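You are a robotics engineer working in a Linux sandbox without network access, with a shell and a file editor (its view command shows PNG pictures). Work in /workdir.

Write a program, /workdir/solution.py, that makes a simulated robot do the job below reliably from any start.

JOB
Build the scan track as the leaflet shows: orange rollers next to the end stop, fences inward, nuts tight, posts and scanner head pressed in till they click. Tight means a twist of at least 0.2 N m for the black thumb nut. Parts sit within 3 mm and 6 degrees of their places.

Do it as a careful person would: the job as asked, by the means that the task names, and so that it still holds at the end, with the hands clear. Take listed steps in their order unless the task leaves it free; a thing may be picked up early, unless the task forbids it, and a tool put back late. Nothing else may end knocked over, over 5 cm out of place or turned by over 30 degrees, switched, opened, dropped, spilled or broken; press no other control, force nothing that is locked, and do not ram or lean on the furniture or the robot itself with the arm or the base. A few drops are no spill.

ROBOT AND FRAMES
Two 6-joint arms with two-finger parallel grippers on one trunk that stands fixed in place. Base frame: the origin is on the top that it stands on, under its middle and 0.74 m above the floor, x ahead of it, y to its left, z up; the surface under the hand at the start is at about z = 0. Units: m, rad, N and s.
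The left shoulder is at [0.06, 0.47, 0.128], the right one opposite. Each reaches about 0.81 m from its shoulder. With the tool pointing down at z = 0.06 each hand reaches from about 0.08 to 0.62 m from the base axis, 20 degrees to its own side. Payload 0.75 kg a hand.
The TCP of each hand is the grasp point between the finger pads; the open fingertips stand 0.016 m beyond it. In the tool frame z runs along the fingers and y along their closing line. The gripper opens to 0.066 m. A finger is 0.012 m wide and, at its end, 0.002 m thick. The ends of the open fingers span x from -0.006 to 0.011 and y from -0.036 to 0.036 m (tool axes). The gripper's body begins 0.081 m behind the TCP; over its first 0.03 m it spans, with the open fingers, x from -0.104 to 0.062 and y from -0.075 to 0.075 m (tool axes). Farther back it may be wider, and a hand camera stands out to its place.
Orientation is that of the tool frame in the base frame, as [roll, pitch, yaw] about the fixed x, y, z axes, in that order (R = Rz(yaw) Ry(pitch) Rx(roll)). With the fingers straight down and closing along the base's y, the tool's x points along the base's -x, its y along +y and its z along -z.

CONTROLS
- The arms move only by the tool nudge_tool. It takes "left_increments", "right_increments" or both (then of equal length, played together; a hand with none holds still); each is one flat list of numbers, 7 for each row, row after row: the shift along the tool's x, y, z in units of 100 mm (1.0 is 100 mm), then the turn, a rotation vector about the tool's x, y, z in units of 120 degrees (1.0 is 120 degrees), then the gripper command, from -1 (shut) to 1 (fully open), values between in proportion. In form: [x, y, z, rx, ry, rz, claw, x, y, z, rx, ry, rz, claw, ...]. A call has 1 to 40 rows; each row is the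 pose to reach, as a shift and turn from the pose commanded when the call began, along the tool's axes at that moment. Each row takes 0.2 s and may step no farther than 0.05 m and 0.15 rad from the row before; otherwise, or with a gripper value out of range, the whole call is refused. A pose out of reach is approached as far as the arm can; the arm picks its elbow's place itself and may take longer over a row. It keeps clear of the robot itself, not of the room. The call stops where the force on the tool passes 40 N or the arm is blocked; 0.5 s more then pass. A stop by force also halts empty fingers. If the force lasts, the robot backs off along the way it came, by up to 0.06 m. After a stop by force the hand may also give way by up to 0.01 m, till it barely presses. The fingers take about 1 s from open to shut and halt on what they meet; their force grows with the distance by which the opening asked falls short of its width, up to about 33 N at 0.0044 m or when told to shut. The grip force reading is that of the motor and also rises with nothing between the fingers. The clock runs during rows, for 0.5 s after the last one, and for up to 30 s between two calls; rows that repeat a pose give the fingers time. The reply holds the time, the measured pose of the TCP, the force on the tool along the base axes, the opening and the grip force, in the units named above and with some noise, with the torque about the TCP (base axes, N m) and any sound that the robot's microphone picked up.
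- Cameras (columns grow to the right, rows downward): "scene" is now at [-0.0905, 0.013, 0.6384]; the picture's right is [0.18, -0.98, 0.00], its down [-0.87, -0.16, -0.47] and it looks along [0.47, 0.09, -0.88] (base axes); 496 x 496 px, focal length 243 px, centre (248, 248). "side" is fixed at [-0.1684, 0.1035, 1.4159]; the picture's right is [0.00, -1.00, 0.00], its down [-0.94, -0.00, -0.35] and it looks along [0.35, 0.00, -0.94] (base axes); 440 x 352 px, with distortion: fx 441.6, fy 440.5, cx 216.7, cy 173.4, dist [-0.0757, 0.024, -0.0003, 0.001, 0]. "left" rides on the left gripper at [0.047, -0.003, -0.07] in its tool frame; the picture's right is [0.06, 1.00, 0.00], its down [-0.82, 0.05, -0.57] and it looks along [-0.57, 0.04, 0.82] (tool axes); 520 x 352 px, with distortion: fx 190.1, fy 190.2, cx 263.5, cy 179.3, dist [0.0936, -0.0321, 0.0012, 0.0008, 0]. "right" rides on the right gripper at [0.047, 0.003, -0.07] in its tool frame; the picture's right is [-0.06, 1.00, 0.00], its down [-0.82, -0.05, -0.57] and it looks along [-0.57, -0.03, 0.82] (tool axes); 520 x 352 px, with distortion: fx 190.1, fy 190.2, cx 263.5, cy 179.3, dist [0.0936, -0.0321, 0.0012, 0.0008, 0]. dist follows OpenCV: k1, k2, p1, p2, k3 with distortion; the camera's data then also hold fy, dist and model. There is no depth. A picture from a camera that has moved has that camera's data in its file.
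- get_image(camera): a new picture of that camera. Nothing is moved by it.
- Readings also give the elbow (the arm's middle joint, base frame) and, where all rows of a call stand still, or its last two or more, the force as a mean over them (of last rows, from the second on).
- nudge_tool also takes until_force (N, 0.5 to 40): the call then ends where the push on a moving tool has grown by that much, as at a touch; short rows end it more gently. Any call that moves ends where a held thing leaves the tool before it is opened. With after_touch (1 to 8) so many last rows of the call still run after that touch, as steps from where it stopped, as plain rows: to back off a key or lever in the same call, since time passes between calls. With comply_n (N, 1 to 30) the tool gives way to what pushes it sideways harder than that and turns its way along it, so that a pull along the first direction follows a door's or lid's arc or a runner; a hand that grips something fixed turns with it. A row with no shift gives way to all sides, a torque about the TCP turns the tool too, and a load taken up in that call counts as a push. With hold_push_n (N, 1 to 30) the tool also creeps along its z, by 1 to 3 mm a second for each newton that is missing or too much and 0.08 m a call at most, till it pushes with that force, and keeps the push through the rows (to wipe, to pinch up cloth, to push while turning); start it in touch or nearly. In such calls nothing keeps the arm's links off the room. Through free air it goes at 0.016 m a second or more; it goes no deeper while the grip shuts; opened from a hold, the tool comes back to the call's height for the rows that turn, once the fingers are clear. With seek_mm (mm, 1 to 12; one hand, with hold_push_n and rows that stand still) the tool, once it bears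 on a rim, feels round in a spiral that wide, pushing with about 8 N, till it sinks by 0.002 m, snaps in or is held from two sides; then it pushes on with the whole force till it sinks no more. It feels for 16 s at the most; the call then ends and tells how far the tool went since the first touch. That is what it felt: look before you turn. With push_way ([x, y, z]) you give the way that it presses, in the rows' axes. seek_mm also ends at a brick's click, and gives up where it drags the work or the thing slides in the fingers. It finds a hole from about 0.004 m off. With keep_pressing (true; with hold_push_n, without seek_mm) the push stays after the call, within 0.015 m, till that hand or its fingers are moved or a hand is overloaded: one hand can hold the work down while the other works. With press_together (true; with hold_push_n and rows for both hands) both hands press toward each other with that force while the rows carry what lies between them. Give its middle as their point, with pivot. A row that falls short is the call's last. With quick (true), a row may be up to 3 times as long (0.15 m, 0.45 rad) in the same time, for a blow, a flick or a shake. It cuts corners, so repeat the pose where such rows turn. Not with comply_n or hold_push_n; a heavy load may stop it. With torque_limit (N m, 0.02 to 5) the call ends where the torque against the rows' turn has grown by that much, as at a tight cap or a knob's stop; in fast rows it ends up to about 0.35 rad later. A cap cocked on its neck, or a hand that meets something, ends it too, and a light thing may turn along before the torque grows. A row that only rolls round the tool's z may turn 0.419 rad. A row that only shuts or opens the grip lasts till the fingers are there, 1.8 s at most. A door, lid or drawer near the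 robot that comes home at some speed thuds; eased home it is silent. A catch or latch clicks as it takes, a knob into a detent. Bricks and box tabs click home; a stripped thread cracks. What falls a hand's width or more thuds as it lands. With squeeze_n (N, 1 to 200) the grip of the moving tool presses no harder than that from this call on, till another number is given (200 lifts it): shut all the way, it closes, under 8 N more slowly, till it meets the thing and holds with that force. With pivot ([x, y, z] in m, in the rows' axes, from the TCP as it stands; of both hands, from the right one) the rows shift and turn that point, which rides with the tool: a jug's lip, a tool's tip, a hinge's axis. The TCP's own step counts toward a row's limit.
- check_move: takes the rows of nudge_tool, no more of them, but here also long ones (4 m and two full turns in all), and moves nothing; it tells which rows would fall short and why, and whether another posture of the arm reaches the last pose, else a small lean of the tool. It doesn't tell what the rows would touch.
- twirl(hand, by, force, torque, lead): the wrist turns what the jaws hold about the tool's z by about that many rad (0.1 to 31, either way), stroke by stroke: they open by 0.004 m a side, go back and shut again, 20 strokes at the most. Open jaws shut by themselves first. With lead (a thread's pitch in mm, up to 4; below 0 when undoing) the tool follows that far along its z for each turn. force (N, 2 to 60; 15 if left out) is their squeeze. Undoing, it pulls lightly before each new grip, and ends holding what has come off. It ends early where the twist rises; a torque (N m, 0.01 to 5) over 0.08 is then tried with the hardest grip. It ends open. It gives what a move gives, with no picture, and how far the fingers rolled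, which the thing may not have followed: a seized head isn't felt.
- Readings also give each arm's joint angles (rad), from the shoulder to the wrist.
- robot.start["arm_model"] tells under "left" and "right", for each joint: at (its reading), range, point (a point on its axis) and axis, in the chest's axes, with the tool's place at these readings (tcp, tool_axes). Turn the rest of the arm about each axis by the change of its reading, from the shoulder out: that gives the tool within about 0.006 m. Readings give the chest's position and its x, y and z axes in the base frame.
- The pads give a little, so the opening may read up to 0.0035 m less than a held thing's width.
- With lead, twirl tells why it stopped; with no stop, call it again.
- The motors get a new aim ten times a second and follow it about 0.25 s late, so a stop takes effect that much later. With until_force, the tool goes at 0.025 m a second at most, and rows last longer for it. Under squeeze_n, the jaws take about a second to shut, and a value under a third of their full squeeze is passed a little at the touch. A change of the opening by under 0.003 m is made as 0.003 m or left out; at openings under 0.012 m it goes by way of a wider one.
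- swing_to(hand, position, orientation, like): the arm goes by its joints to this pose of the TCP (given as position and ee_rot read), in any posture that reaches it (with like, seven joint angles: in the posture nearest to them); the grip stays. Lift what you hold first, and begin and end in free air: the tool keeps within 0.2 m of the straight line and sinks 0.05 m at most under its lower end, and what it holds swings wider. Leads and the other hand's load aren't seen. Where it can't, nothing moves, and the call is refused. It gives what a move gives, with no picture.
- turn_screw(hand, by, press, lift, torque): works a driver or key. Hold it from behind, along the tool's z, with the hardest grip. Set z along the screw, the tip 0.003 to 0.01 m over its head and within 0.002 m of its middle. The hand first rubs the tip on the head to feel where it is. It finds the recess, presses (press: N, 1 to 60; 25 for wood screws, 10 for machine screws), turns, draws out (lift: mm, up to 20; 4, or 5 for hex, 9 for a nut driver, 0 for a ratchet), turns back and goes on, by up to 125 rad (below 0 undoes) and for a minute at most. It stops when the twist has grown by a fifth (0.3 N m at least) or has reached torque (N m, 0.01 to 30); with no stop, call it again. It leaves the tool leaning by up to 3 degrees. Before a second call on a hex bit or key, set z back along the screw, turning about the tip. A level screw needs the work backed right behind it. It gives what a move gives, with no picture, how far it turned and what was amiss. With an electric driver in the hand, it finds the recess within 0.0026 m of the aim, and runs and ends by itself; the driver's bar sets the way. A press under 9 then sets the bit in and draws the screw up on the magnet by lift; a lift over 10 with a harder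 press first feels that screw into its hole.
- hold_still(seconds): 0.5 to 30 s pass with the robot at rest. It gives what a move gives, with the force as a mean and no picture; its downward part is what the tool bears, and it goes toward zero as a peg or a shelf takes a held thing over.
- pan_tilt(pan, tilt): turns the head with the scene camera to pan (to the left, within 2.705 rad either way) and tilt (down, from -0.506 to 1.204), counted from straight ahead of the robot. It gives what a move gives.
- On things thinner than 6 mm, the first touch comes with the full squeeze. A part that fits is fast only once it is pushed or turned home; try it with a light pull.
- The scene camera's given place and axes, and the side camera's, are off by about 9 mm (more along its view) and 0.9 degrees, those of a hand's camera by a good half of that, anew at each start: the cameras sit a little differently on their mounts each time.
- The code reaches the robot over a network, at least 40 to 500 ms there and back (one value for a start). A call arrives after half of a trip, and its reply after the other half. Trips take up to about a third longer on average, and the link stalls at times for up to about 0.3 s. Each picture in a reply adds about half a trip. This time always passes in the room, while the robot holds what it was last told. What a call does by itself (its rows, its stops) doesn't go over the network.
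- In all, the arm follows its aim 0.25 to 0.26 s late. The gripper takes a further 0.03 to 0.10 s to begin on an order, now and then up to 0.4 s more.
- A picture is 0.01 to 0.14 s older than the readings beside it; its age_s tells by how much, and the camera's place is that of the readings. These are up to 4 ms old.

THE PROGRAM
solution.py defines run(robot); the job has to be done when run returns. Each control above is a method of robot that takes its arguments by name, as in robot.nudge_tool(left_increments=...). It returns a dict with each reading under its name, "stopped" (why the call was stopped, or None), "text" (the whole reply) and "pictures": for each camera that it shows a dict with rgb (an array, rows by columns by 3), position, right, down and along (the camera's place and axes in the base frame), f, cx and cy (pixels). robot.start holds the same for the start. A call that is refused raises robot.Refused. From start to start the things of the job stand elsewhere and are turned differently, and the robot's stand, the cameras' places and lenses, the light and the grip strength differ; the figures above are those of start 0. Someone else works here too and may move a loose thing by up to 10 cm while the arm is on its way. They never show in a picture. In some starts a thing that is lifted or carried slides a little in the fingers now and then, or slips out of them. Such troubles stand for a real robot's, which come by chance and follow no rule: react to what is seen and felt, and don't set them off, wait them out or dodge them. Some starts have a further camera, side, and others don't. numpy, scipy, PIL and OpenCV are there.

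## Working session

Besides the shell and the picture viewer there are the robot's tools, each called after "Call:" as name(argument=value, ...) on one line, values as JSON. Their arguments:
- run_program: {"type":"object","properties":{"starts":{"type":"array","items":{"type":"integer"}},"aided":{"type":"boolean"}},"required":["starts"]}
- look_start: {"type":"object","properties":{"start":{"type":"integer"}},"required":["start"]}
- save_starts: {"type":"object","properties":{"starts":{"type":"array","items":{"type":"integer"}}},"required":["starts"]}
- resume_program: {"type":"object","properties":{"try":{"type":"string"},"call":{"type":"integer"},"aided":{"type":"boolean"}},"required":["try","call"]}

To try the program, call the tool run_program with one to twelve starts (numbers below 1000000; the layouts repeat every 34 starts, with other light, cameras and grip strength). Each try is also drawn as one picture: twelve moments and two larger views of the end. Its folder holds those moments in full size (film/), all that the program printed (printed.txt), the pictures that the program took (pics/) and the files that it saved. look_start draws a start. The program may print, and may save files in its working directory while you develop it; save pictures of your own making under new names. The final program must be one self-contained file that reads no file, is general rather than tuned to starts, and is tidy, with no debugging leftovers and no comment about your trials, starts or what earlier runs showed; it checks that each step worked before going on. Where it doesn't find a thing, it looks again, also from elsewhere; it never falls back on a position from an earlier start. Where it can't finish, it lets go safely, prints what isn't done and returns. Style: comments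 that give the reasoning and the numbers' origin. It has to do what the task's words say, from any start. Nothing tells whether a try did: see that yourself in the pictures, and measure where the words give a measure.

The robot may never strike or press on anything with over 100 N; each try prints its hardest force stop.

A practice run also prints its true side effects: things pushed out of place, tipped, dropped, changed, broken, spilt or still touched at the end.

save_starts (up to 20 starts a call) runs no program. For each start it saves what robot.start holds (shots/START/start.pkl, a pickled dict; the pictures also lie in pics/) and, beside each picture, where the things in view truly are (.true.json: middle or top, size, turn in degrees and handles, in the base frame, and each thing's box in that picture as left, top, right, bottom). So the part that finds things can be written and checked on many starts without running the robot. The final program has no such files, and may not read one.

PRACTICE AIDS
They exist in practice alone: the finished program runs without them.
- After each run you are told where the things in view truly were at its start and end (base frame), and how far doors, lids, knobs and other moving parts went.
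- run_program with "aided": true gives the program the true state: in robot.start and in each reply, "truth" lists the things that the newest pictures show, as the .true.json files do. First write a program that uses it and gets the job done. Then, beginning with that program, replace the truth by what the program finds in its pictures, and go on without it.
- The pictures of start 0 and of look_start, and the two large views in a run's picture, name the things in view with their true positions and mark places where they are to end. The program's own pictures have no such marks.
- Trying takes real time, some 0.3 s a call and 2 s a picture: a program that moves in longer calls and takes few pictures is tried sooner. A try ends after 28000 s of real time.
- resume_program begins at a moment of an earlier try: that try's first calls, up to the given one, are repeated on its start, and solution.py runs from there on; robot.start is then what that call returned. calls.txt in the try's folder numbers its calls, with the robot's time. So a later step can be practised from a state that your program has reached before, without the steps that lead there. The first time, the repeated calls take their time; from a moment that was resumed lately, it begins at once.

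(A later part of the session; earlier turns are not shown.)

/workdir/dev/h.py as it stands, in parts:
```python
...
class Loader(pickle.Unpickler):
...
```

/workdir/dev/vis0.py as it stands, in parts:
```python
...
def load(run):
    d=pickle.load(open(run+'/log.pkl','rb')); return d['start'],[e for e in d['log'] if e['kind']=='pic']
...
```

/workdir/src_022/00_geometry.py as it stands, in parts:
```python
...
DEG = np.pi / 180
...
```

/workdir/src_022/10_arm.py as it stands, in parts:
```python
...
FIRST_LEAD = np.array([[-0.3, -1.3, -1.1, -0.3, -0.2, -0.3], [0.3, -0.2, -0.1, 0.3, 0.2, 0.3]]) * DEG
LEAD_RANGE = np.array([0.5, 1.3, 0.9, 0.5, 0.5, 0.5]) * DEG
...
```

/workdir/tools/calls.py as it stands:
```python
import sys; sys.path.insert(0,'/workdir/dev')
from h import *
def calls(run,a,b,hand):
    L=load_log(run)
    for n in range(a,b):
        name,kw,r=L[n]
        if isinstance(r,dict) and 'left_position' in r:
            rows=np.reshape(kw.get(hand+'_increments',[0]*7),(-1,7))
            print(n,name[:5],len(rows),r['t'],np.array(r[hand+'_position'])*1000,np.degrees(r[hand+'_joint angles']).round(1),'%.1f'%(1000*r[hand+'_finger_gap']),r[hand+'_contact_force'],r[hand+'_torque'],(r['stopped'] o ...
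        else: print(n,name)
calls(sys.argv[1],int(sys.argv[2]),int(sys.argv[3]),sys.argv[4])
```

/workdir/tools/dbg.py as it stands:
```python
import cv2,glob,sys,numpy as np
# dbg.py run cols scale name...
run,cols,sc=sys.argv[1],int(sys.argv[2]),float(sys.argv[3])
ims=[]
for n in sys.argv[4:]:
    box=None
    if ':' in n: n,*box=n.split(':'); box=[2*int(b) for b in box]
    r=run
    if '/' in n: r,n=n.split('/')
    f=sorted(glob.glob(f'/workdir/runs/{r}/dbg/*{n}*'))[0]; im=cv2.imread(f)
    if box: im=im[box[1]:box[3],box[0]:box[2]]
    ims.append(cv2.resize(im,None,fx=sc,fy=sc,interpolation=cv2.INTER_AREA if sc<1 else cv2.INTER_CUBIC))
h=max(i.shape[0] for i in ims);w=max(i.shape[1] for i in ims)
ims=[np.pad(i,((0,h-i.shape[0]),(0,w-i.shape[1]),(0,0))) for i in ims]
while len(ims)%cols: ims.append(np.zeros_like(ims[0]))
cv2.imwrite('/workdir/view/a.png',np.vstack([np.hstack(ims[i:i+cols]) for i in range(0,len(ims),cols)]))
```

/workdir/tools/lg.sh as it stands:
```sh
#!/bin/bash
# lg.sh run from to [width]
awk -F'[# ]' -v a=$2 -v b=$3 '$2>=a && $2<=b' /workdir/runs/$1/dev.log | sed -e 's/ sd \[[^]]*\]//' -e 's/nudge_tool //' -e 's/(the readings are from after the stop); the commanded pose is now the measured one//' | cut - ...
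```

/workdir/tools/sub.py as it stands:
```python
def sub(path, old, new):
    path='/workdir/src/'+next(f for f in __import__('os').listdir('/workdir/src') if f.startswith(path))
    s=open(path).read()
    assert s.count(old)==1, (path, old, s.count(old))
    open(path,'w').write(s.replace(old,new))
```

```bash
cd /workdir && sed -n '1,/^class Arm/p' src/10_arm.py | grep -n -B2 -A1 "LEAD\|STIFF" | head -30; cat > dev/t_lead.py <<'EOF'
from h import *
rows=[]
for d in sorted(glob.glob('/workdir/runs/02[23]_start*')):
    run=os.path.basename(d); mx=np.zeros((2,6)); mn=np.zeros((2,6)); sat=np.zeros((2,6)); k=0
    for f in sorted(glob.glob(d+'/ck/*.pkl')):
        job=Loader(open(f,'rb')).load()
        for a in job.bench.arms:
            dl=(a.lead-FIRST_LEAD); sat+=np.abs(dl)>0.97*LEAD_RANGE; k+=1; rows.append(np.degrees(a.lead))
    if sat.any(): print(run,'saturated',sat.astype(int).tolist())
R=np.array(rows); print(np.degrees(FIRST_LEAD)); print(np.percentile(R,1,0)); print(np.percentile(R,99,0))
EOF
python3 dev/t_lead.py
```

```text
12-HIGHEST_JOINTS = np.array([2.2, 1.17, 2.75, 1.7, 2.14, 2.9])
13-OPEN = 66.0
14:STIFFNESS = np.array([43, 265, 227, 10, 90, 10])       # N m/rad: each joint's torque against its lag, as measured
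15-# How far an arm differs from its model, as deviations: joint zeros, the foot's shift and tilt,
--
18-# How far the aim must lead each joint to move it backward or forward, against friction and sag:
19-# first guesses from the stated sag, and how far every fine move may refine them.
20:FIRST_LEAD = np.array([[-0.3, -1.3, -1.1, -0.3, -0.2, -0.3], [0.3, -0.2, -0.1, 0.3, 0.2, 0.3]]) * DEG
21:LEAD_RANGE = np.array([0.5, 1.3, 0.9, 0.5, 0.5, 0.5]) * DEG
22-CONTACT = 6.0           # N; joint friction alone reads up to about 4
022_start100 saturated [[0, 1, 0, 0, 1, 0], [0, 0, 1, 0, 0, 0]]
022_start13 saturated [[0, 1, 0, 0, 1, 0], [0, 0, 1, 1, 0, 0]]
022_start15 saturated [[1, 1, 0, 0, 4, 0], [1, 0, 1, 0, 0, 0]]
022_start17 saturated [[1, 1, 0, 0, 0, 0], [1, 0, 1, 0, 0, 0]]
022_start18 saturated [[0, 0, 0, 1, 5, 0], [0, 0, 0, 1, 0, 0]]
022_start20 saturated [[0, 1, 0, 0, 1, 0], [0, 0, 1, 0, 1, 0]]
022_start21 saturated [[4, 1, 0, 0, 2, 1], [1, 1, 0, 0, 1, 1]]
022_start22 saturated [[0, 3, 0, 0, 0, 1], [0, 0, 0, 2, 0, 0]]
022_start25 saturated [[0, 1, 2, 0, 5, 0], [0, 0, 2, 1, 4, 0]]
022_start28 saturated [[1, 2, 2, 0, 0, 1], [1, 1, 2, 0, 0, 0]]
022_start29 saturated [[0, 0, 0, 0, 0, 0], [0, 0, 0, 1, 0, 1]]
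023_start103 saturated [[0, 0, 0, 0, 0, 1], [0, 0, 0, 0, 0, 1]]
023_start107 saturated [[0, 0, 1, 0, 1, 0], [0, 0, 2, 0, 2, 0]]
023_start110 saturated [[1, 0, 0, 1, 1, 0], [1, 0, 1, 1, 1, 0]]
023_start111 saturated [[0, 2, 0, 0, 1, 2], [0, 0, 0, 2, 1, 0]]
023_start112 saturated [[0, 2, 4, 0, 4, 0], [0, 0, 4, 2, 4, 0]]
023_start114 saturated [[0, 0, 0, 0, 0, 0], [0, 0, 0, 1, 0, 0]]
023_start116 saturated [[0, 2, 1, 1, 2, 0], [0, 0, 0, 0, 1, 0]]
023_start118 saturated [[0, 0, 1, 0, 1, 0], [0, 0, 1, 0, 1, 0]]
023_start121 saturated [[0, 0, 1, 0, 1, 0], [0, 0, 1, 1, 1, 0]]
023_start125 saturated [[0, 1, 0, 0, 1, 0], [0, 0, 1, 1, 1, 0]]
[[-0.3 -1.3 -1.1 -0.3 -0.2 -0.3]
 [ 0.3 -0.2 -0.1  0.3  0.2  0.3]]
[[-0.75 -2.6  -1.87 -0.48 -0.7  -0.65]
 [-0.12 -1.25 -1.   -0.2  -0.26 -0.12]]
[[-0.05 -0.99 -0.33  0.12  0.3   0.12]
 [ 0.64  0.1   0.79  0.5   0.7   0.67]]
```

```bash
cd /workdir && PYTHONPATH=tools:$PYTHONPATH python3 - <<'EOF'
from sub import sub
sub('10','np.array([0.5, 1.3, 0.9, 0.5, 0.5, 0.5]) * DEG','np.array([0.7, 2.0, 1.3, 0.7, 0.8, 0.7]) * DEG')
EOF
grep -E "fit nut \(2[2-4]" runs/023_start103/dev.log | cut -c1-110 | head -6; python3 tools/calls.py 023_start103 425 432 left | cut -c1-175; python3 tools/dbg.py 023_start103 2 0.6 0424_nut 0439_nut
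```

```text
#422   fit nut (233.0 -46.3 -0.6|yaw -74.2 tilt 0.0) moved [1.2 0.1 -0.4|-0.0 -0.0 -0.0] sd [0.4 0.2 0.9|0.4 0
#424   fit nut (233.3 -46.8 -1.1|yaw -74.2 tilt 0.0) moved [0.6 0.1 -0.5|-0.0 -0.0 -0.0] sd [0.3 0.1 0.7|0.4 0
#541   fit nut (241.2 34.4 -0.7|yaw -33.1 tilt 0.0) moved [2.2 0.6 -0.4|-0.0 -0.0 -0.0] sd [0.4 0.2 0.9|0.4 0.
#543   fit nut (241.4 34.1 -0.7|yaw -33.1 tilt 0.0) moved [0.3 -0.2 -0.1|-0.0 -0.0 -0.0] sd [0.3 0.1 0.7|0.4 0
#775   fit nut (233.7 -46.2 -1.2|yaw -74.2 tilt 0.0) moved [-0.5 0.5 -0.1|0.0 -0.0 0.0] sd [0.3 0.3 0.9|0.4 0.
#777   fit nut (233.7 -46.3 -1.0|yaw -74.2 tilt 0.0) moved [0.1 0.0 0.2|0.0 -0.0 0.0] sd [0.3 0.2 0.7|0.4 0.4 
425 nudge 2 991.3 [232.2 -54.2  40.7] [72.3 44.2  0.  57.6 -1.3 76.4 -4.7] 37.6 [0.9, -0.6, 1.1] [0.06, 0.05, 0.03]  last [-0.69 -1.25 10.14] [-0.09 -0.41  0.24]
426 nudge 3 992.6 [232.8 -54.4  27.3] [72.2 44.9  0.  58.9 -1.2 74.2 -4.8] 37.6 [-1.2, 0.5, 2.5] [0.06, -0.04, 0.07]  last [ 0.93  6.72 13.15] [ 0.29 -0.24 -0.89]
427 nudge 2 993.8 [233.4 -56.1  26.2] [72.2 44.5  0.  59.8 -1.2 72.6 -4.7] 37.4 [-0.9, -1.4, 12.6] [0.08, -0.25, 0.02]  last [ 0.28 -0.56  9.39] [ 0.06 -0.08 -0.43]
428 nudge 2 994.9 [233.5 -56.3  26.1] [72.2 44.5  0.  59.9 -1.2 72.5 -4.7] 37.4 [-0.5, -1.3, 11.5] [0.03, -0.28, 0.03]  last [-0.01 -0.48 -0.01] [0.   0.01 0.05]
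429 nudge 2 996.1 [233.6 -56.4  26.2] [72.2 44.7  0.  59.6 -1.2 72.8 -4.7] 37.6 [-1.1, 5.9, 5.7] [-0.01, -0.14, -0.04]  last [-4.97 -0.04 -6.04] [-0.07 -0.88  0.05]
430 nudge 2 997.5 [233.4 -56.7  26.3] [72.2 44.7  0.  59.5 -1.2 72.8 -4.5] 37.6 [0.6, 3.4, 13.7] [0.03, -0.21, 0.08]  last [ 7.18 -7.48 11.15] [0.18 1.78 0.71]
431 nudge 2 998.7 [233.3 -56.7  26.2] [72.2 44.7  0.  59.5 -1.2 72.8 -4.8] 37.6 [-0.6, 2.0, 13.4] [0.01, -0.27, 0.1]  last [-0.12  0.01 -0.  ] [-0.   -0.04  0.45]
```

```bash
cd /workdir && grep -E "closed|pick 0" runs/023_start103/dev.log | cut -c1-120 | sed -n '17,34p'; python3 tools/dbg.py 023_start103 2 0.6 0424_nut 0777_nut
```

```text
#258   pick 0 [-1.28 -0.68 -2.18] [ 6.2  4.1 -0.5]
#259   closed 19.9 32.5 [1.9 -1.1 0.6|0.5 0.3 0.0] [ 4.09  2.9  -0.2 ]
#368   pick 0 [-0.27 -0.72 -0.35] [-0.1 -0.6  0.4]
#369   closed 5.3 33.8 [-1.0 -2.2 1.9|0.5 0.2 -0.1] [-1.33  1.3   1.73]
#394   pick 0 [ 0.5  -1.13  0.33] [ 0.6 -0.2  1.5]
#395   closed 5.5 32.9 [1.0 1.3 1.1|-0.5 0.5 -0.1] [-3.13  1.28  4.82]
#431   pick 0 [ 0.94 -2.07  7.95] [-0.6  2.  13.4]
#443   pick 0 [-0.18 -0.17 -0.51] [ 0.   1.6 -0.3]
#444   closed 24.5 33.0 [0.2 -0.4 0.5|-0.1 0.2 0.1] [-2.01  3.86  0.02]
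#466   pick 0 [ 0.38  0.39 -0.32] [ 0.3 -1.2  1.5]
#524   pick 0 [-0.75 -0.89 -0.25] [ 0.1 -0.4  2. ]
#525   closed 23.4 32.9 [-0.9 0.3 1.0|-0.0 0.1 0.1] [-0.5   0.4   3.14]
#546   pick 0 [-1.03 -0.49 -0.15] [-0.6  0.2  1.1]
#547   closed 24.9 33.3 [1.0 -0.9 0.9|0.2 0.6 0.1] [-0.31 -0.18  3.42]
#568   pick 0 [-0.59  0.55  0.42] [-0.9 -0.4  1.8]
#780   pick 0 [-0.57 -1.05 -0.08] [ 1.2 -1.7  1.1]
#781   closed 24.5 33.0 [0.6 -0.8 2.0|-0.1 -0.1 0.2] [ 0.96 -1.39  3.49]
#803   pick 0 [0.25 0.88 0.21] [0.4 0.2 1.1]
```

View /workdir/view/a.png

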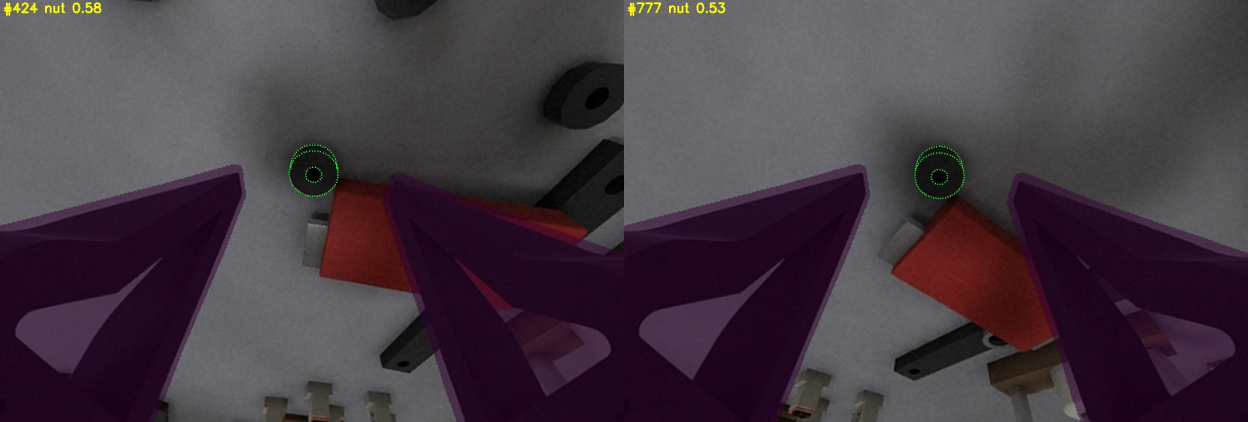

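```bash
cd /workdir && ls runs/023_start103/film | tail -5; f(){ echo "== $1"; tools/lg.sh $1 $2 $3 135 | grep -v "  down\|CHECK\|fit frame\|detect post 0" | head -${4:-9}; }; f 023_start103 1173 1260 14; f 023_start111 837 900 12; f 023_start114 852 895 10; f 023_start118 618 700 10
```

```text
07_2105s.png
08_2265s.png
09_2426s.png
10_2701s.png
11_3113s.png
== 023_start103
#1173 TROUBLE dropped
#1179   fit post (468.4 -17.4 22.2|yaw 177.2 tilt 11.8) moved [0.7 1.4 0.2|1.2 -1.3 0.0] score 0.09 [0.09 0.09 0.28] col 0.10
#1179   detect post 2 (589.2 36.7 8.2|yaw -90.0 tilt 90.1) 0.24 col 1.00 (588.6 78.3 7.9|yaw -88.6 tilt 90.0) 0.23 col 1.00
#1181   fit post (600.3 33.5 7.6|yaw -89.8 tilt 90.2) moved [0.6 -11.1 -3.4|-0.2 0.0 -0.0] score 0.30 [0.3  0.47 0.21] col 0.77
#1183   fit post (599.4 70.6 7.4|yaw -88.5 tilt 90.0) moved [0.5 -10.7 -7.9|-0.2 0.0 -0.0] score 0.30 [0.3  0.4  0.24] col 0.86
#1183   detect post 2
#1185   fit post (467.5 -12.8 19.0|yaw 178.5 tilt 10.1) moved [1.4 -3.6 -2.5|2.0 7.2 -0.0] score 0.17 [0.17 0.18 0.24] col 0.19
#1185   detect post 2 (738.4 207.5 8.3|yaw 74.1 tilt 90.1) 0.34 col 0.93 (415.8 59.0 7.5|yaw 152.4 tilt 90.2) 0.30 col 1.00
#1187   fit post (739.5 197.2 8.8|yaw 73.3 tilt 90.0) moved [-0.6 3.9 9.6|0.8 -0.0 0.0] score 0.34 [0.34 0.35 0.3 ] col 0.42
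#1189   fit post (416.0 53.8 6.7|yaw 151.3 tilt 90.2) moved [0.8 -4.5 2.7|0.9 0.0 0.0] score 0.33 [0.33 0.36 0.4 ] col 0.97
#1189 PLAN post left cost 13.4 final True (463.0 -132.3 103.2|yaw 120.3 tilt 130.1) (216.0 328.2 115.7|yaw -159.6 tilt 130.0)
#1191   fit stand (467.7 -79.0 0.2|yaw -179.8 tilt 0.1) moved [-0.1 0.2 0.2|0.0 -0.0 -0.1] score 0.66 [0.66 0.68 0.67] col 0.13
#1191   fit post (468.9 -142.5 20.0|yaw -179.8 tilt 0.0) moved [-0.9 1.5 -0.1|0.1 0.1 0.0] score 0.55 [0.58 0.55 0.42] col 0.10
#1193   fit stand (467.8 -78.8 0.2|yaw -179.7 tilt 0.1) moved [-0.1 -0.2 0.0|0.0 -0.0 0.1] score 0.62 [0.63 0.62 0.62] col 0.12
== 023_start111
#837 TROUBLE dropped
#843   fit post (363.5 -392.2 20.5|yaw -0.1 tilt 0.1) moved [0.0 0.0 0.0|-0.0 0.0 0.0] score 0.00 [0. 0. 0.] col 0.30
#843   detect post 2 (-31.5 -42.0 8.0|yaw -20.0 tilt 90.1) 0.20 col 0.84 (-50.4 -23.4 13.4|yaw -125.3 tilt 0.5) 0.27 col 0.58
#846   fit post (-31.6 -43.5 7.8|yaw -20.3 tilt 90.1) moved [0.2 1.4 -0.4|0.4 -0.0 0.0] score 0.06 [0.07 0.06 0.08] col 0.17
#848   fit post (-38.2 -20.7 14.3|yaw -125.3 tilt 0.7) moved [-9.3 8.4 1.0|-0.2 -0.2 0.1] score 0.21 [0.23 0.21 0.15] col 0.52
#848   detect post 2 (171.9 -18.2 27.8|yaw 3.3 tilt 89.8) 0.59 col 0.89 (164.5 78.4 34.5|yaw 4.6 tilt 80.1) 0.50 col 0.83
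#850   fit post (180.5 -17.2 23.3|yaw -175.3 tilt 90.7) moved [4.5 0.3 8.7|-0.0 0.9 -0.0] score 0.33 [0.33 0.82 0.79] col 0.79
#850 PLAN post right cost 0.0 final True (362.8 -267.9 105.9|yaw 179.9 tilt 179.9) (127.7 -28.0 116.3|yaw 153.9 tilt 179.9)
#852   fit stand (363.0 -329.9 0.3|yaw 0.1 tilt 0.2) moved [0.1 0.2 -0.7|0.1 -0.1 0.2] score 0.48 [0.48 0.57 0.59] col 0.68
#852   fit post (363.8 -268.1 20.0|yaw 0.2 tilt 0.2) moved [1.1 -0.1 -0.3|0.1 -0.0 0.0] score 0.35 [0.35 0.39 0.31] col 0.16
#852   fit post (364.4 -267.9 19.4|yaw 0.1 tilt 0.4) moved [1.6 -0.0 -1.0|0.2 -0.1 -0.0] score 0.34 [0.34 0.41 0.31] col 0.16
#854   fit stand (363.0 -330.2 0.4|yaw 0.1 tilt 0.3) moved [0.1 -0.3 0.1|0.1 -0.1 -0.0] score 0.44 [0.44 0.6  0.59] col 0.62
== 023_start114
#852 TROUBLE dropped
#858   fit post (367.0 -393.5 21.2|yaw 179.9 tilt 6.5) moved [4.3 4.2 1.0|-3.1 5.7 0.0] score 0.18 [0.2  0.18 0.28] col 0.45
#858   detect post 2 (314.7 -454.9 15.3|yaw 88.7 tilt 0.3) 0.18 col 1.00 (317.0 -435.3 15.3|yaw -106.2 tilt 0.1) 0.18 col 1.00
#860   fit post (297.9 -450.3 15.6|yaw 88.8 tilt 0.6) moved [4.2 16.9 0.4|-0.3 0.1 0.0] score 0.19 [0.19 0.25 0.26] col 0.24
#862   fit post (313.9 -437.1 15.0|yaw -106.2 tilt 0.1) moved [2.6 -2.4 -0.3|0.0 -0.0 -0.0] score 0.15 [0.15 0.18 0.26] col 0.43
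#862   detect post 2
#864   fit post (371.4 -389.2 19.5|yaw -179.9 tilt 0.1) moved [-0.1 -0.0 -0.7|0.1 0.0 -0.0] score 0.19 [0.19 0.26 0.29] col 0.69
#864   detect post 2 (319.4 -388.7 14.5|yaw -117.1 tilt 0.7) 0.29 col 0.99
#866   fit post (327.9 -376.4 14.7|yaw -117.1 tilt 0.8) moved [-14.8 1.9 0.3|-0.1 -0.1 -0.0] score 0.13 [0.13 0.16 0.19] col 0.38
#866   detect post 2
== 023_start118
#618 TROUBLE dropped
#625   fit post (468.4 -120.0 19.9|yaw 179.4 tilt 0.2) moved [0.0 0.0 0.0|-0.0 0.0 0.0] score 0.00 [0. 0. 0.] col 0.30
#625   detect post 2 (594.0 -76.5 8.0|yaw 154.8 tilt 90.1) 0.26 col 0.72 (647.2 -97.9 8.8|yaw -175.3 tilt 89.9) 0.15 col 0.79
#628   fit post (598.1 -68.2 8.8|yaw -22.8 tilt 90.0) moved [-0.7 9.3 0.4|-4.8 -0.1 -0.0] score 0.13 [0.15 0.13 0.12] col 0.56
#630   fit post (656.8 -92.0 8.6|yaw -104.8 tilt 90.0) moved [0.2 -5.0 -10.1|-5.8 0.1 0.0] score 0.25 [0.25 0.27 0.28] col 0.63
#630   detect post 2 (423.2 219.8 28.6|yaw -6.2 tilt 90.0) 0.55 col 0.99 (303.2 171.5 26.6|yaw -1.4 tilt 89.0) 0.48 col 1.00
#633   fit post (423.2 219.8 28.6|yaw -6.2 tilt 90.0) moved [-0.0 0.0 0.0|-0.0 0.0 -0.0] score 0.00 [0. 0. 0.] col 0.51
#635   fit post (303.2 171.5 26.6|yaw -1.4 tilt 89.0) moved [0.0 0.0 0.0|0.0 -0.0 -0.0] score 0.00 [0. 0. 0.] col 0.68
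#637   fit post (469.7 -121.0 21.2|yaw 179.4 tilt 1.0) moved [-1.2 1.0 1.3|0.5 -0.7 0.0] score 0.13 [0.13 0.29 0.5 ] col 0.19
#637   detect post 2
```

```bash
cd /workdir && python3 - <<'EOF'
import cv2,glob,numpy as np
ims=[]
for s in (103,111,114,118,107,116):
    f=sorted(glob.glob(f'runs/023_start{s}/film/*.png'))[-1]; im=cv2.imread(f); print(im.shape)
    im=cv2.resize(im,(640,int(640*im.shape[0]/im.shape[1])),interpolation=cv2.INTER_AREA); cv2.putText(im,str(s),(5,40),0,.8,(0,255,255),2); ims.append(im)
cv2.imwrite('view/a.png',np.vstack([np.hstack(ims[i:i+2]) for i in (0,2,4)]))
EOF
```

```text
(400, 640, 3)
(400, 640, 3)
(400, 640, 3)
(400, 640, 3)
(400, 640, 3)
(400, 640, 3)
```

View /workdir/view/a.png

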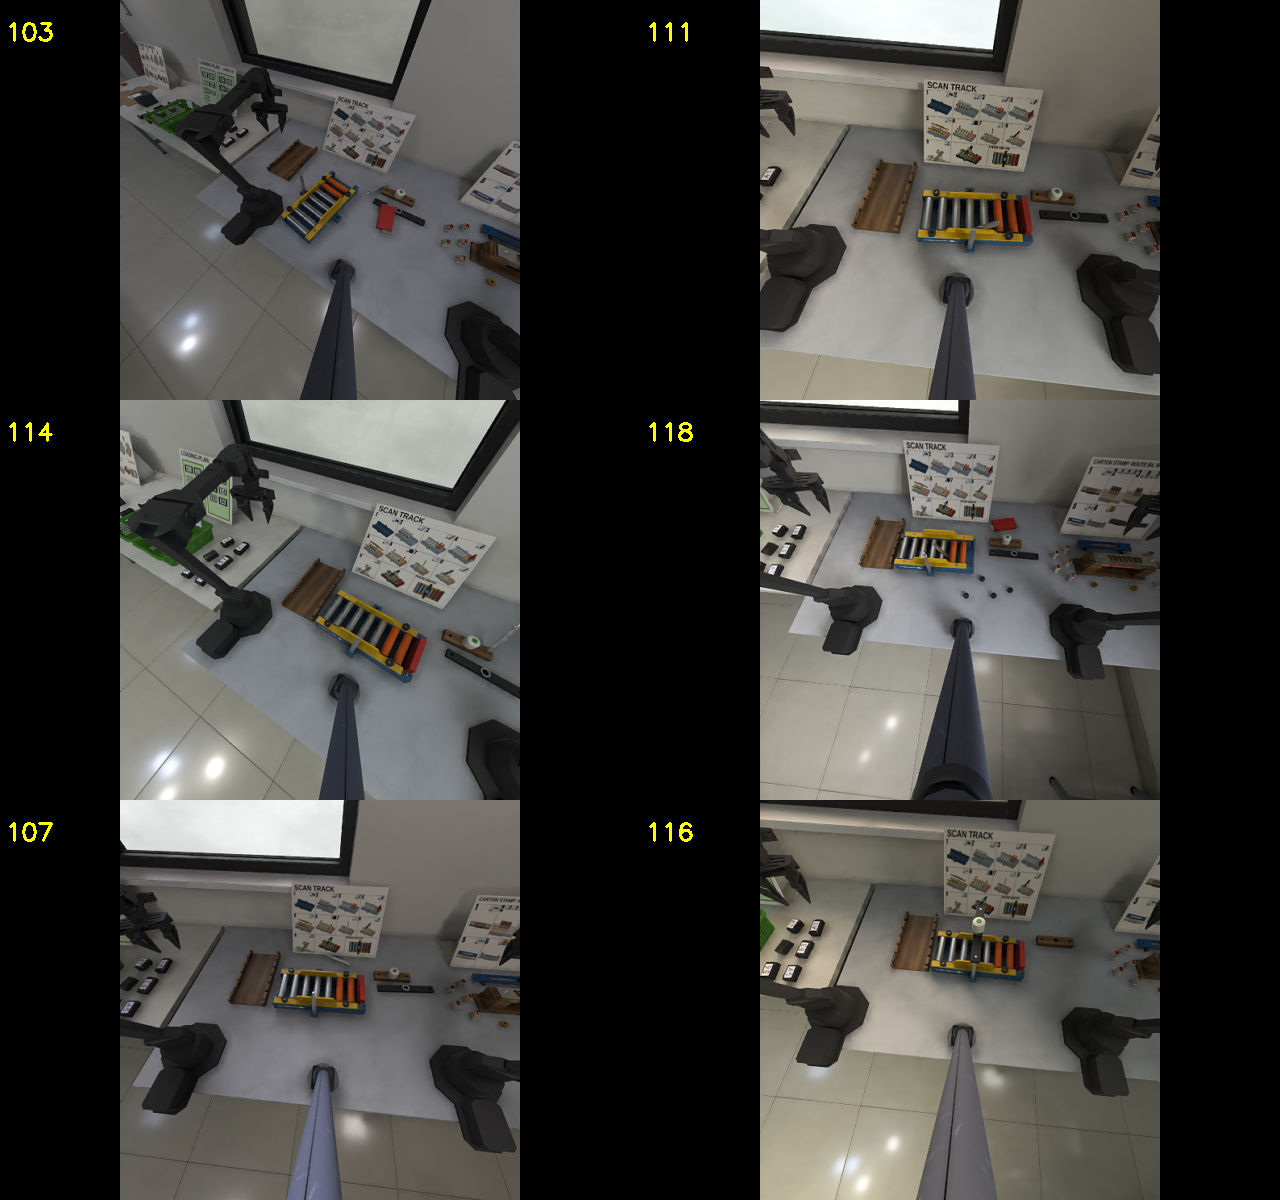

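```bash
cd /workdir && for d in runs/01[4-9]_* runs/02[0-3]_*; do [ -f $d/dev.log ] && awk -v d=$(basename $d) '/ PLAN /{k=$3" "$4} /left the tool|has left the fingers/ && /TROUBLE/{print d,$1,k,substr($0,index($0,"TROUBLE")+8,60)}' $d/dev.log; done; ls -d runs/01[4-9]_* runs/02[0-3]_* | wc -l; tools/lg.sh 023_start116 1005 1092 140 | grep -v "fit frame\|detect\|fit stand" | grep -E "PLAN|closed|lifted|TROUBLE|DROP|fit scan" | cut -c1-140 | head -30
```

```text
017_start10 #525 nut left the nut has left the fingers
018_start24 #814 beam right the right arm was stopped on its way: stopped in row 31 (rig
018_start27 #616 nut right the right arm was stopped on its way: stopped in row 4 (righ
018_start27 #1003 scanner head setting down the right arm was stopped on its way: stopped i
021_start6 #246 end stop the right arm was stopped on its way: stopped in row 6 (righ
023_start116 #1025 beam right the right arm was stopped on its way: stopped in row 5 (righ
023_start116 #1044 beam right the right arm was stopped on its way: stopped in row 11 (rig
68
#1015 PLAN beam right cost 1.0 final True (381.4 -533.7 17.5|yaw 179.2 tilt 169.9) (328.1 -24.0 165.3|yaw -1.4 tilt 170.1)
#1023   closed 31.6 25.9 [1.1 0.3 1.6|0.1 0.1 -0.1] [-0.42 -0.27  1.96]
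#1024   lifted 31.6 [-1.9  0.2 -3.8]
#1025 TROUBLE the right arm was stopped on its way: stopped in row 5 (right hand): the held thing left the tool; the commanded pose is now t
#1034 PLAN beam right cost 2.9 final True (329.5 -535.2 17.7|yaw -175.1 tilt 179.3) (308.1 -23.6 165.3|yaw 178.6 tilt 179.9)
#1042   closed 31.3 25.9 [0.3 0.6 0.5|-0.1 -0.0 -0.0] [0.61 0.35 2.16]
#1043   lifted 31.3 [-0.2  1.4 -3.5]
#1044 TROUBLE the right arm was stopped on its way: stopped in row 11 (right hand): the held thing left the tool; the commanded pose is now 
#1053 PLAN beam right cost 3.9 final True (278.9 -534.1 17.7|yaw 175.4 tilt 160.2) (388.0 -25.5 165.2|yaw -1.4 tilt 160.1)
#1061   closed 31.3 25.6 [-1.1 -0.5 -0.1|0.1 0.1 0.1] [1.09 0.49 1.58]
#1062   lifted 31.3 [ 0.5  0.2 -3.8]
#1079 PLAN scanner head right cost 4.3 final True (470.4 -384.3 40.8|yaw -75.2 tilt 170.1) (346.4 -25.3 189.2|yaw -121.7 tilt 170.0)
#1081   fit scanner head (468.7 -380.4 19.2|yaw -0.1 tilt 0.4) moved [-1.7 2.3 2.9|0.5 0.1 0.0] score 0.56 [0.66 0.56 0.65] col 0.88
#1083   fit scanner head (468.6 -380.3 19.3|yaw -0.1 tilt 0.9) moved [-0.0 0.3 0.1|0.4 0.1 -0.0] score 0.51 [0.63 0.51 0.63] col 0.82
#1088   closed 40.6 26.0 [0.6 -0.3 0.1|0.0 -0.1 -0.2] [ 0.58 -0.41  3.7 ]
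#1089   lifted 40.6 [-0.8 -0.6 -2.9]
#1090 DROP scanner head (345.7 -25.3 234.3|yaw 58.6 tilt 0.8) share 0.95
#1092 TROUBLE dropped
```

```bash
cd /workdir && tools/lg.sh 023_start107 815 990 150 | grep -v "fit frame\|fit stand\|  pick\|CHECK" | awk '/  down|  press/{l=$0;next} {if(l)print l; l=""; print}' | sed 's/ moved \[[^]]*\]//' | cut -c1-135 | head -60
```

```text
#815 TROUBLE dropped
#819 TEXT right hand out of reach, approached as far as the arm can: row 3 (row 3: joint 5 at its end (1 is at the shoulder); short by 
#822   fit post (482.7 -327.4 20.5|yaw 0.5 tilt 5.2) score 0.21 [0.37 0.21 0.3 ] col 0.03
#822   detect post 2 (607.1 -335.0 7.3|yaw 9.5 tilt 90.1) 0.45 col 0.93 (442.0 -244.7 14.9|yaw -17.3 tilt 0.3) 0.27 col 0.83
#824   fit post (606.9 -335.7 7.0|yaw 6.8 tilt 90.0) score 0.29 [0.29 0.56 0.41] col 0.62
#824 PLAN post right cost 0.5 final True (479.7 -210.1 105.3|yaw -59.4 tilt 170.1) (248.0 59.8 116.3|yaw -88.8 tilt 170.0)
#826   fit post (479.4 -210.0 19.7|yaw 0.6 tilt 0.1) score 0.40 [0.41 0.4  0.37] col 0.07
#826   fit post (479.4 -209.7 20.1|yaw 0.6 tilt 0.4) score 0.40 [0.41 0.4  0.37] col 0.08
#828   fit post (479.8 -209.9 19.8|yaw 0.6 tilt 0.1) score 0.38 [0.4  0.38 0.36] col 0.08
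#828   fit post (479.6 -209.6 20.1|yaw 0.6 tilt 0.4) score 0.39 [0.4  0.39 0.36] col 0.08
#832   closed 14.9 24.8 [-0.1 0.5 0.1|-0.3 -0.1 -0.3] [ 1.21 -0.07  3.44]
#833   lifted 14.9 [ 0.  -0.4 -3.6]
#835   fit post (246.2 52.9 62.6|yaw 90.6 tilt 3.9) score 0.36 [0.36 0.38 0.32] col 0.52
#835   fit post (246.5 55.9 47.6|yaw 90.5 tilt 0.6) score 0.59 [0.6  0.59 0.55] col 0.55
#835   fit post (246.5 55.9 47.6|yaw 90.5 tilt 0.6) score 0.60 [0.6  0.6  0.55] col 0.55
#835   fit post (246.5 55.9 47.5|yaw 90.5 tilt 0.6) score 0.59 [0.6  0.59 0.55] col 0.54
#835   fit post (246.5 55.9 47.6|yaw 90.7 tilt 0.6) score 0.59 [0.6  0.59 0.56] col 0.54
#835   fit post (246.5 55.9 47.6|yaw 90.6 tilt 0.6) score 0.59 [0.6  0.59 0.55] col 0.55
#835   fit post (246.5 55.9 47.6|yaw 90.5 tilt 0.6) score 0.59 [0.6  0.59 0.55] col 0.55
#835   fit post (246.7 37.4 74.5|yaw 90.5 tilt 19.6) score 0.19 [0.19 0.24 0.51] col 0.57
#846   down -8.0 [1.13 5.71 0.92] [-0.2 -0.6  8.1]
#847   fit post (248.9 60.3 32.8|yaw 90.9 tilt 2.1) score 0.56 [0.56 0.6  0.58] col 0.56
#847   misfit 2.6 1.5
#852   fit post (248.8 60.4 34.2|yaw -88.9 tilt 0.3) score 0.52 [0.52 0.56 0.4 ] col 0.81
#852   misfit 0.9 2.9
#852 RESULT post [-0.6 0.6 2.9|0.1 -0.1 -0.0]
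#852 PLAN post left cost 0.0 final False (248.3 59.2 170.2|yaw 91.1 tilt 179.7) None
#855   fit post (248.5 60.1 33.8|yaw -88.7 tilt 0.5) score 0.57 [0.57 0.63 0.43] col 0.32
#857   fit post (248.3 60.0 33.6|yaw -88.7 tilt 0.4) score 0.52 [0.52 0.62 0.43] col 0.39
#865   press [ 0.68  0.82 -1.13] [ 0.29 -0.6  16.07] 8.8
#866 TEXT heard: snap
#866   press [ 0.76  0.4  -4.65] [ 0.02 -0.21 16.59] 8.8
#870 PLAN post right cost 12.7 final True (526.0 -345.2 18.2|yaw 6.7 tilt 150.0) (460.3 53.0 113.2|yaw -88.4 tilt 120.0)
#873   fit post (605.9 -335.8 7.7|yaw -173.4 tilt 89.9) score 0.35 [0.35 0.41 0.41] col 0.18
#873   fit post (605.8 -335.9 6.7|yaw -174.2 tilt 81.9) score 0.41 [0.41 0.53 0.44] col 0.18
#873 PLAN post right cost 8.9 final True (525.1 -344.5 28.3|yaw -173.9 tilt 148.1) (460.2 54.3 115.0|yaw 91.5 tilt 130.0)
#875   fit post (604.4 -336.3 7.7|yaw -173.8 tilt 81.8) score 0.21 [0.21 0.42 0.18] col 0.19
#875   fit post (606.1 -336.0 6.1|yaw -174.1 tilt 78.7) score 0.33 [0.33 0.55 0.41] col 0.17
#878   fit post (605.8 -336.2 6.2|yaw -174.1 tilt 78.6) score 0.33 [0.33 0.55 0.44] col 0.12
#878   fit post (605.8 -336.1 6.3|yaw -174.1 tilt 78.7) score 0.33 [0.33 0.55 0.44] col 0.12
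#882   closed 14.6 24.9 [-0.3 -0.3 0.3|-0.2 -0.2 0.1] [-3.35 -0.72  0.38]
#883   lifted 14.6 [ 0.2  0.9 -3. ]
#885   fit post (461.1 59.4 64.1|yaw -88.4 tilt 0.6) score 0.48 [0.62 0.48 0.54] col 0.32
#896   down -8.0 [1.15 2.32 0.15] [ 0.7 -1.2  4.7]
#897   fit post (460.1 64.8 31.9|yaw -88.4 tilt 0.7) score 0.53 [0.65 0.53 0.62] col 0.43
#897   misfit 1.4 0.0
#902   fit post (460.4 63.4 32.3|yaw -88.6 tilt 0.2) score 0.49 [0.5  0.49 0.49] col 0.18
#902   misfit 1.3 0.4
#902 RESULT post [0.9 0.6 0.4|-0.2 0.2 0.0]
#902 PLAN post left cost 1.5 final False (459.5 63.9 168.5|yaw 136.4 tilt 165.1) None
#905   fit post (460.8 64.2 31.5|yaw -88.6 tilt 0.1) score 0.39 [0.39 0.39 0.42] col 0.14
#905   fit post (462.2 62.9 30.8|yaw -88.6 tilt 0.7) score 0.40 [0.41 0.4  0.42] col 0.14
#907   fit post (461.4 63.9 31.6|yaw -88.6 tilt 0.1) score 0.41 [0.41 0.41 0.37] col 0.13
#907   fit post (462.3 63.2 30.8|yaw -88.6 tilt 0.4) score 0.41 [0.42 0.41 0.35] col 0.14
#920   press [-0.81  1.18 -2.02] [-4.09  4.99 28.94] 8.9
#921 STOPPED stopped in row 3 (left hand): the force on the tool passed its limit at 40 N 
#925 TROUBLE the post did not click
#925 PLAN post left cost 2.0 final False (458.7 66.9 167.9|yaw 106.3 tilt 160.0) None
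#928   fit post (460.8 63.7 31.7|yaw -88.6 tilt 0.0) score 0.45 [0.45 0.45 0.44] col 0.14
#930   fit post (460.8 63.8 32.0|yaw -88.6 tilt 0.1) score 0.40 [0.4  0.4  0.42] col 0.15
```

```bash
cd /workdir && cat tools/raw.py | head -12; grep -E "fit post" runs/023_start105/dev.log | grep -E "tilt (8|9)[0-9]\." | cut -c1-70 | tail -4;  grep -E "fit post" runs/023_start116/dev.log | grep -E "tilt (8|9)[0-9]\." | cut -c1-70 | tail -3
```

```text
# raw.py cols scale run/n:x0:y0:x1:y1 ... -> view/a.png (brightened raw crops with pixel ticks)
import sys,pickle,cv2,numpy as np
cols,sc=int(sys.argv[1]),int(sys.argv[2]); req=[]
for a in sys.argv[3:]:
    n,*box=a.split(':')
    if '/' in n: run,n=n.split('/')
    req.append((run,int(n),[int(b) for b in box] or [0,0,9999,9999]))
D={}
for run in {r[0] for r in req}:
    want={r[1] for r in req if r[0]==run}; f=open(f'/workdir/runs/{run}/log.pkl','rb')
    for n in range(max(want)+1):
        name,kw,r=pickle.load(f)
#1183   fit post (202.2 -227.0 7.1|yaw -59.9 tilt 90.2) moved [-0.5 0.
#1183   fit post (204.1 -228.6 5.6|yaw -5.5 tilt 96.1) moved [0.9 -0.6
#1185   fit post (202.2 -226.8 7.6|yaw -59.9 tilt 90.3) moved [-0.5 -0
#1185   fit post (202.2 -226.7 7.8|yaw -123.4 tilt 90.6) moved [-0.7 -
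#914   fit post (716.3 142.8 8.1|yaw 15.1 tilt 90.0) moved [-0.5 11.7 
#917   fit post (466.3 -449.5 61.3|yaw 104.1 tilt 86.8) moved [-1.9 -1
#919   fit post (453.4 -322.0 39.3|yaw 125.5 tilt 96.4) moved [-4.6 -4
```

```bash
cd /workdir && python3 tools/raw.py 2 2 023_start107/873:130:0:420:260 023_start107/878:130:0:420:260 023_start105/1185:130:0:420:260 023_start107/897:130:0:420:260
```

```text
(no output)
```

View /workdir/view/a.png

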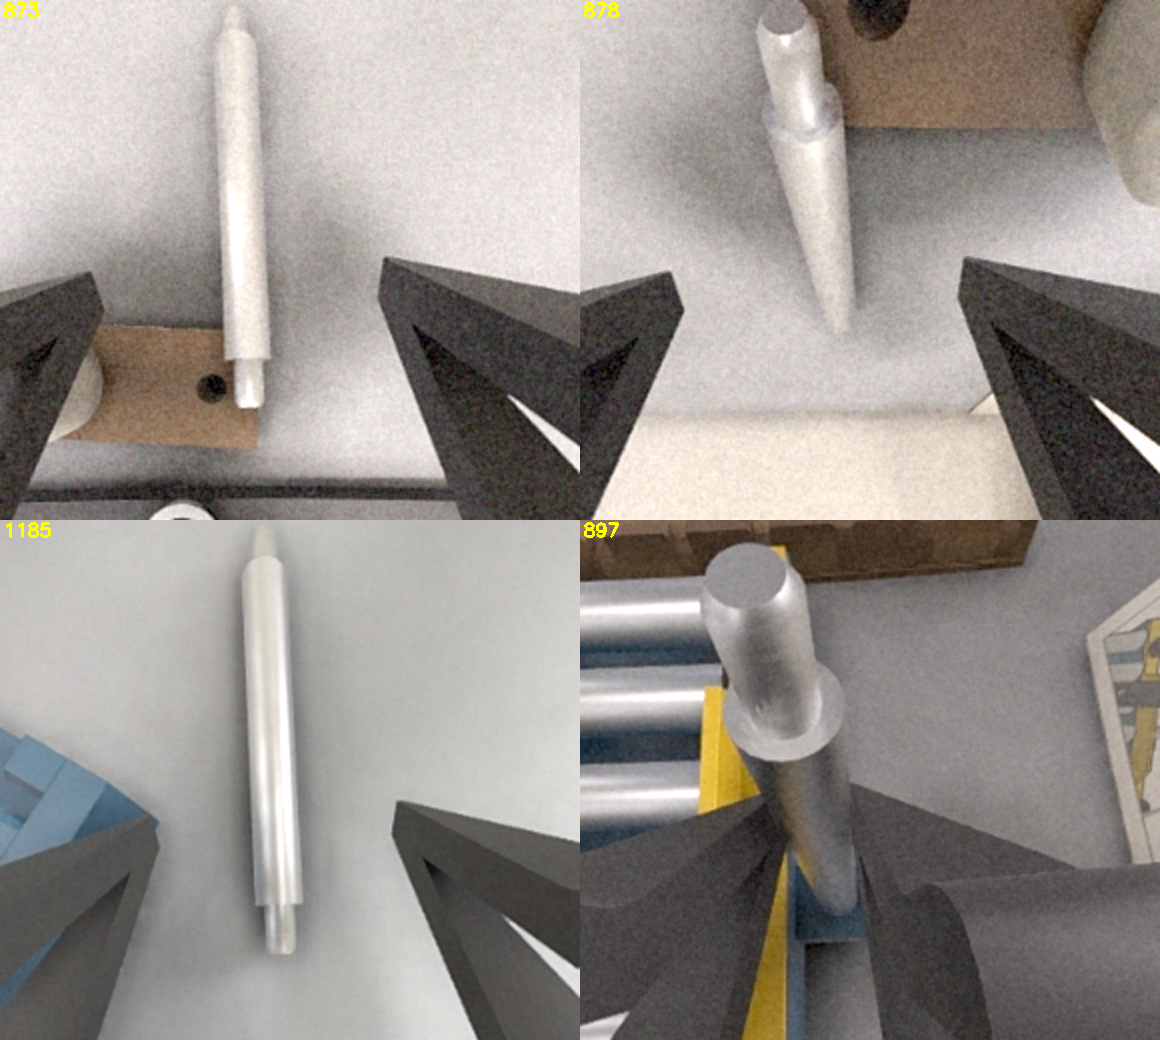

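```bash
cd /workdir && tools/lg.sh 023_start114 868 962 150 | grep -v "fit frame\|fit stand\|  pick\|CHECK\|detect\|  down\|  press" | sed 's/ moved \[[^]]*\]//' | cut -c1-125 | tail -22; python3 tools/calls.py 023_start114 930 934 left | cut -c1-150;  python3 tools/calls.py 023_start114 959 961 left | cut -c1-150; python3 tools/calls.py 023_start103 1060 1062 right | cut -c1-150
```

```text
#920   fit post (641.3 95.9 6.5|yaw 67.8 tilt 87.7) score 0.38 [0.38 0.38 0.25] col 0.35
#922   fit post (492.7 151.3 13.8|yaw 25.0 tilt 0.8) score 0.22 [0.24 0.22 0.26] col 1.00
#925   fit post (645.9 97.0 9.7|yaw 69.4 tilt 89.7) score 0.00 [0. 0. 0.] col 0.30
#927   fit post (489.9 -48.8 15.0|yaw -41.0 tilt 0.2) score 0.23 [0.23 0.25 0.27] col 0.38
#929   fit post (498.5 -142.3 13.8|yaw -174.0 tilt 0.5) score 0.21 [0.21 0.3  0.29] col 0.55
#932   fit post (643.2 94.0 11.1|yaw -94.0 tilt 90.0) score 0.11 [0.11 0.12 0.12] col 0.45
#933 STOPPED stopped in row 7 (left hand): the force on the tool passed its limit at 40 N 
#933 TROUBLE the left arm was stopped on its way: stopped in row 7 (left hand): the force on the tool passed its limit at 40 
#936   fit post (649.0 106.8 14.7|yaw 69.4 tilt 88.8) score 0.55 [0.55 0.57 0.3 ] col 0.02
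#938   fit post (620.0 66.4 13.8|yaw 105.3 tilt 0.3) score 0.28 [0.28 0.3  0.26] col 0.42
#941   fit post (640.5 102.5 4.6|yaw -110.7 tilt 90.2) score 0.49 [0.49 0.5  0.28] col 1.00
#943   fit post (395.7 598.5 9.2|yaw -179.7 tilt 89.9) score 0.30 [0.3  0.39 0.32] col 0.17
#945   fit post (641.9 99.8 5.5|yaw -111.3 tilt 90.7) score 0.41 [0.41 0.42 0.34] col 1.00
#947   fit post (424.8 217.5 56.9|yaw 127.8 tilt 96.0) score 0.17 [0.28 0.17 0.28] col 0.32
#949   fit post (644.2 120.5 3.7|yaw 69.3 tilt 89.0) score 0.48 [0.48 0.51 0.36] col 0.90
#951   fit post (666.2 222.3 7.7|yaw 70.1 tilt 90.1) score 0.11 [0.12 0.11 0.26] col 0.23
#954   fit post (625.1 -197.4 6.9|yaw -78.9 tilt 90.2) score 0.19 [0.19 0.2  0.29] col 0.77
#956   fit post (642.4 102.8 6.5|yaw -111.2 tilt 90.5) score 0.46 [0.46 0.47 0.28] col 0.96
#957   fit post (638.9 103.7 5.6|yaw -108.3 tilt 90.9) score 0.44 [0.44 0.46 0.36] col 0.77
#960   fit post (199.5 584.3 6.8|yaw -179.8 tilt 90.1) score 0.24 [0.24 0.32 0.06] col 0.68
#961 STOPPED stopped in row 22 (left hand): the force on the tool passed its limit at 48 N 
#961 TROUBLE the left arm was stopped on its way: stopped in row 22 (left hand): the force on the tool passed its limit at 48
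930 nudge 1 1937.6 [344.1 556.8 241.3] [-17.3 -11.6   0.  100.2   0.4  91.7   0.1] 65.8 [0.6, 0.6, 0.0] [-0.04, -0.02, 0.02]  last [0 0 0] [0 0 0]
931 nudge 22 1942.7 [449.1 484.6 197.9] [   2.7  -12.3    0.   115.1  -13.    47.  -139.7] 65.8 [2.6, -0.2, 1.3] [-0.05, 0.05, 0.05]  last [ -78.07 -1
932 get_image
933 nudge 7 1949.0 [631.2 467.1 213.6] [   6.4   22.5    0.    68.7  -20.8   59.5 -139.9] 65.1 [-1.9, -0.5, 4.1] [-0.06, 0.02, -0.13] nd): the force o
959 nudge 7 2037.5 [257.7 591.4 221.8] [-18.1  -5.5   0.  104.5 -16.9 111.9 -35. ] 65.8 [0.6, -1.0, 0.8] [0.0, -0.07, 0.03]  last [72.73 59.3  22.39] 
960 get_image
1060 nudge 38 2322.3 [ 703.3 -497.4  209. ] [ -7.6  33.3   0.   55.7  21.7  51.5 151.4] 65.7 [-8.1, 2.3, 3.0] [-0.17, -0.09, 0.03]  last [ 144.56 -180
1061 get_image
```

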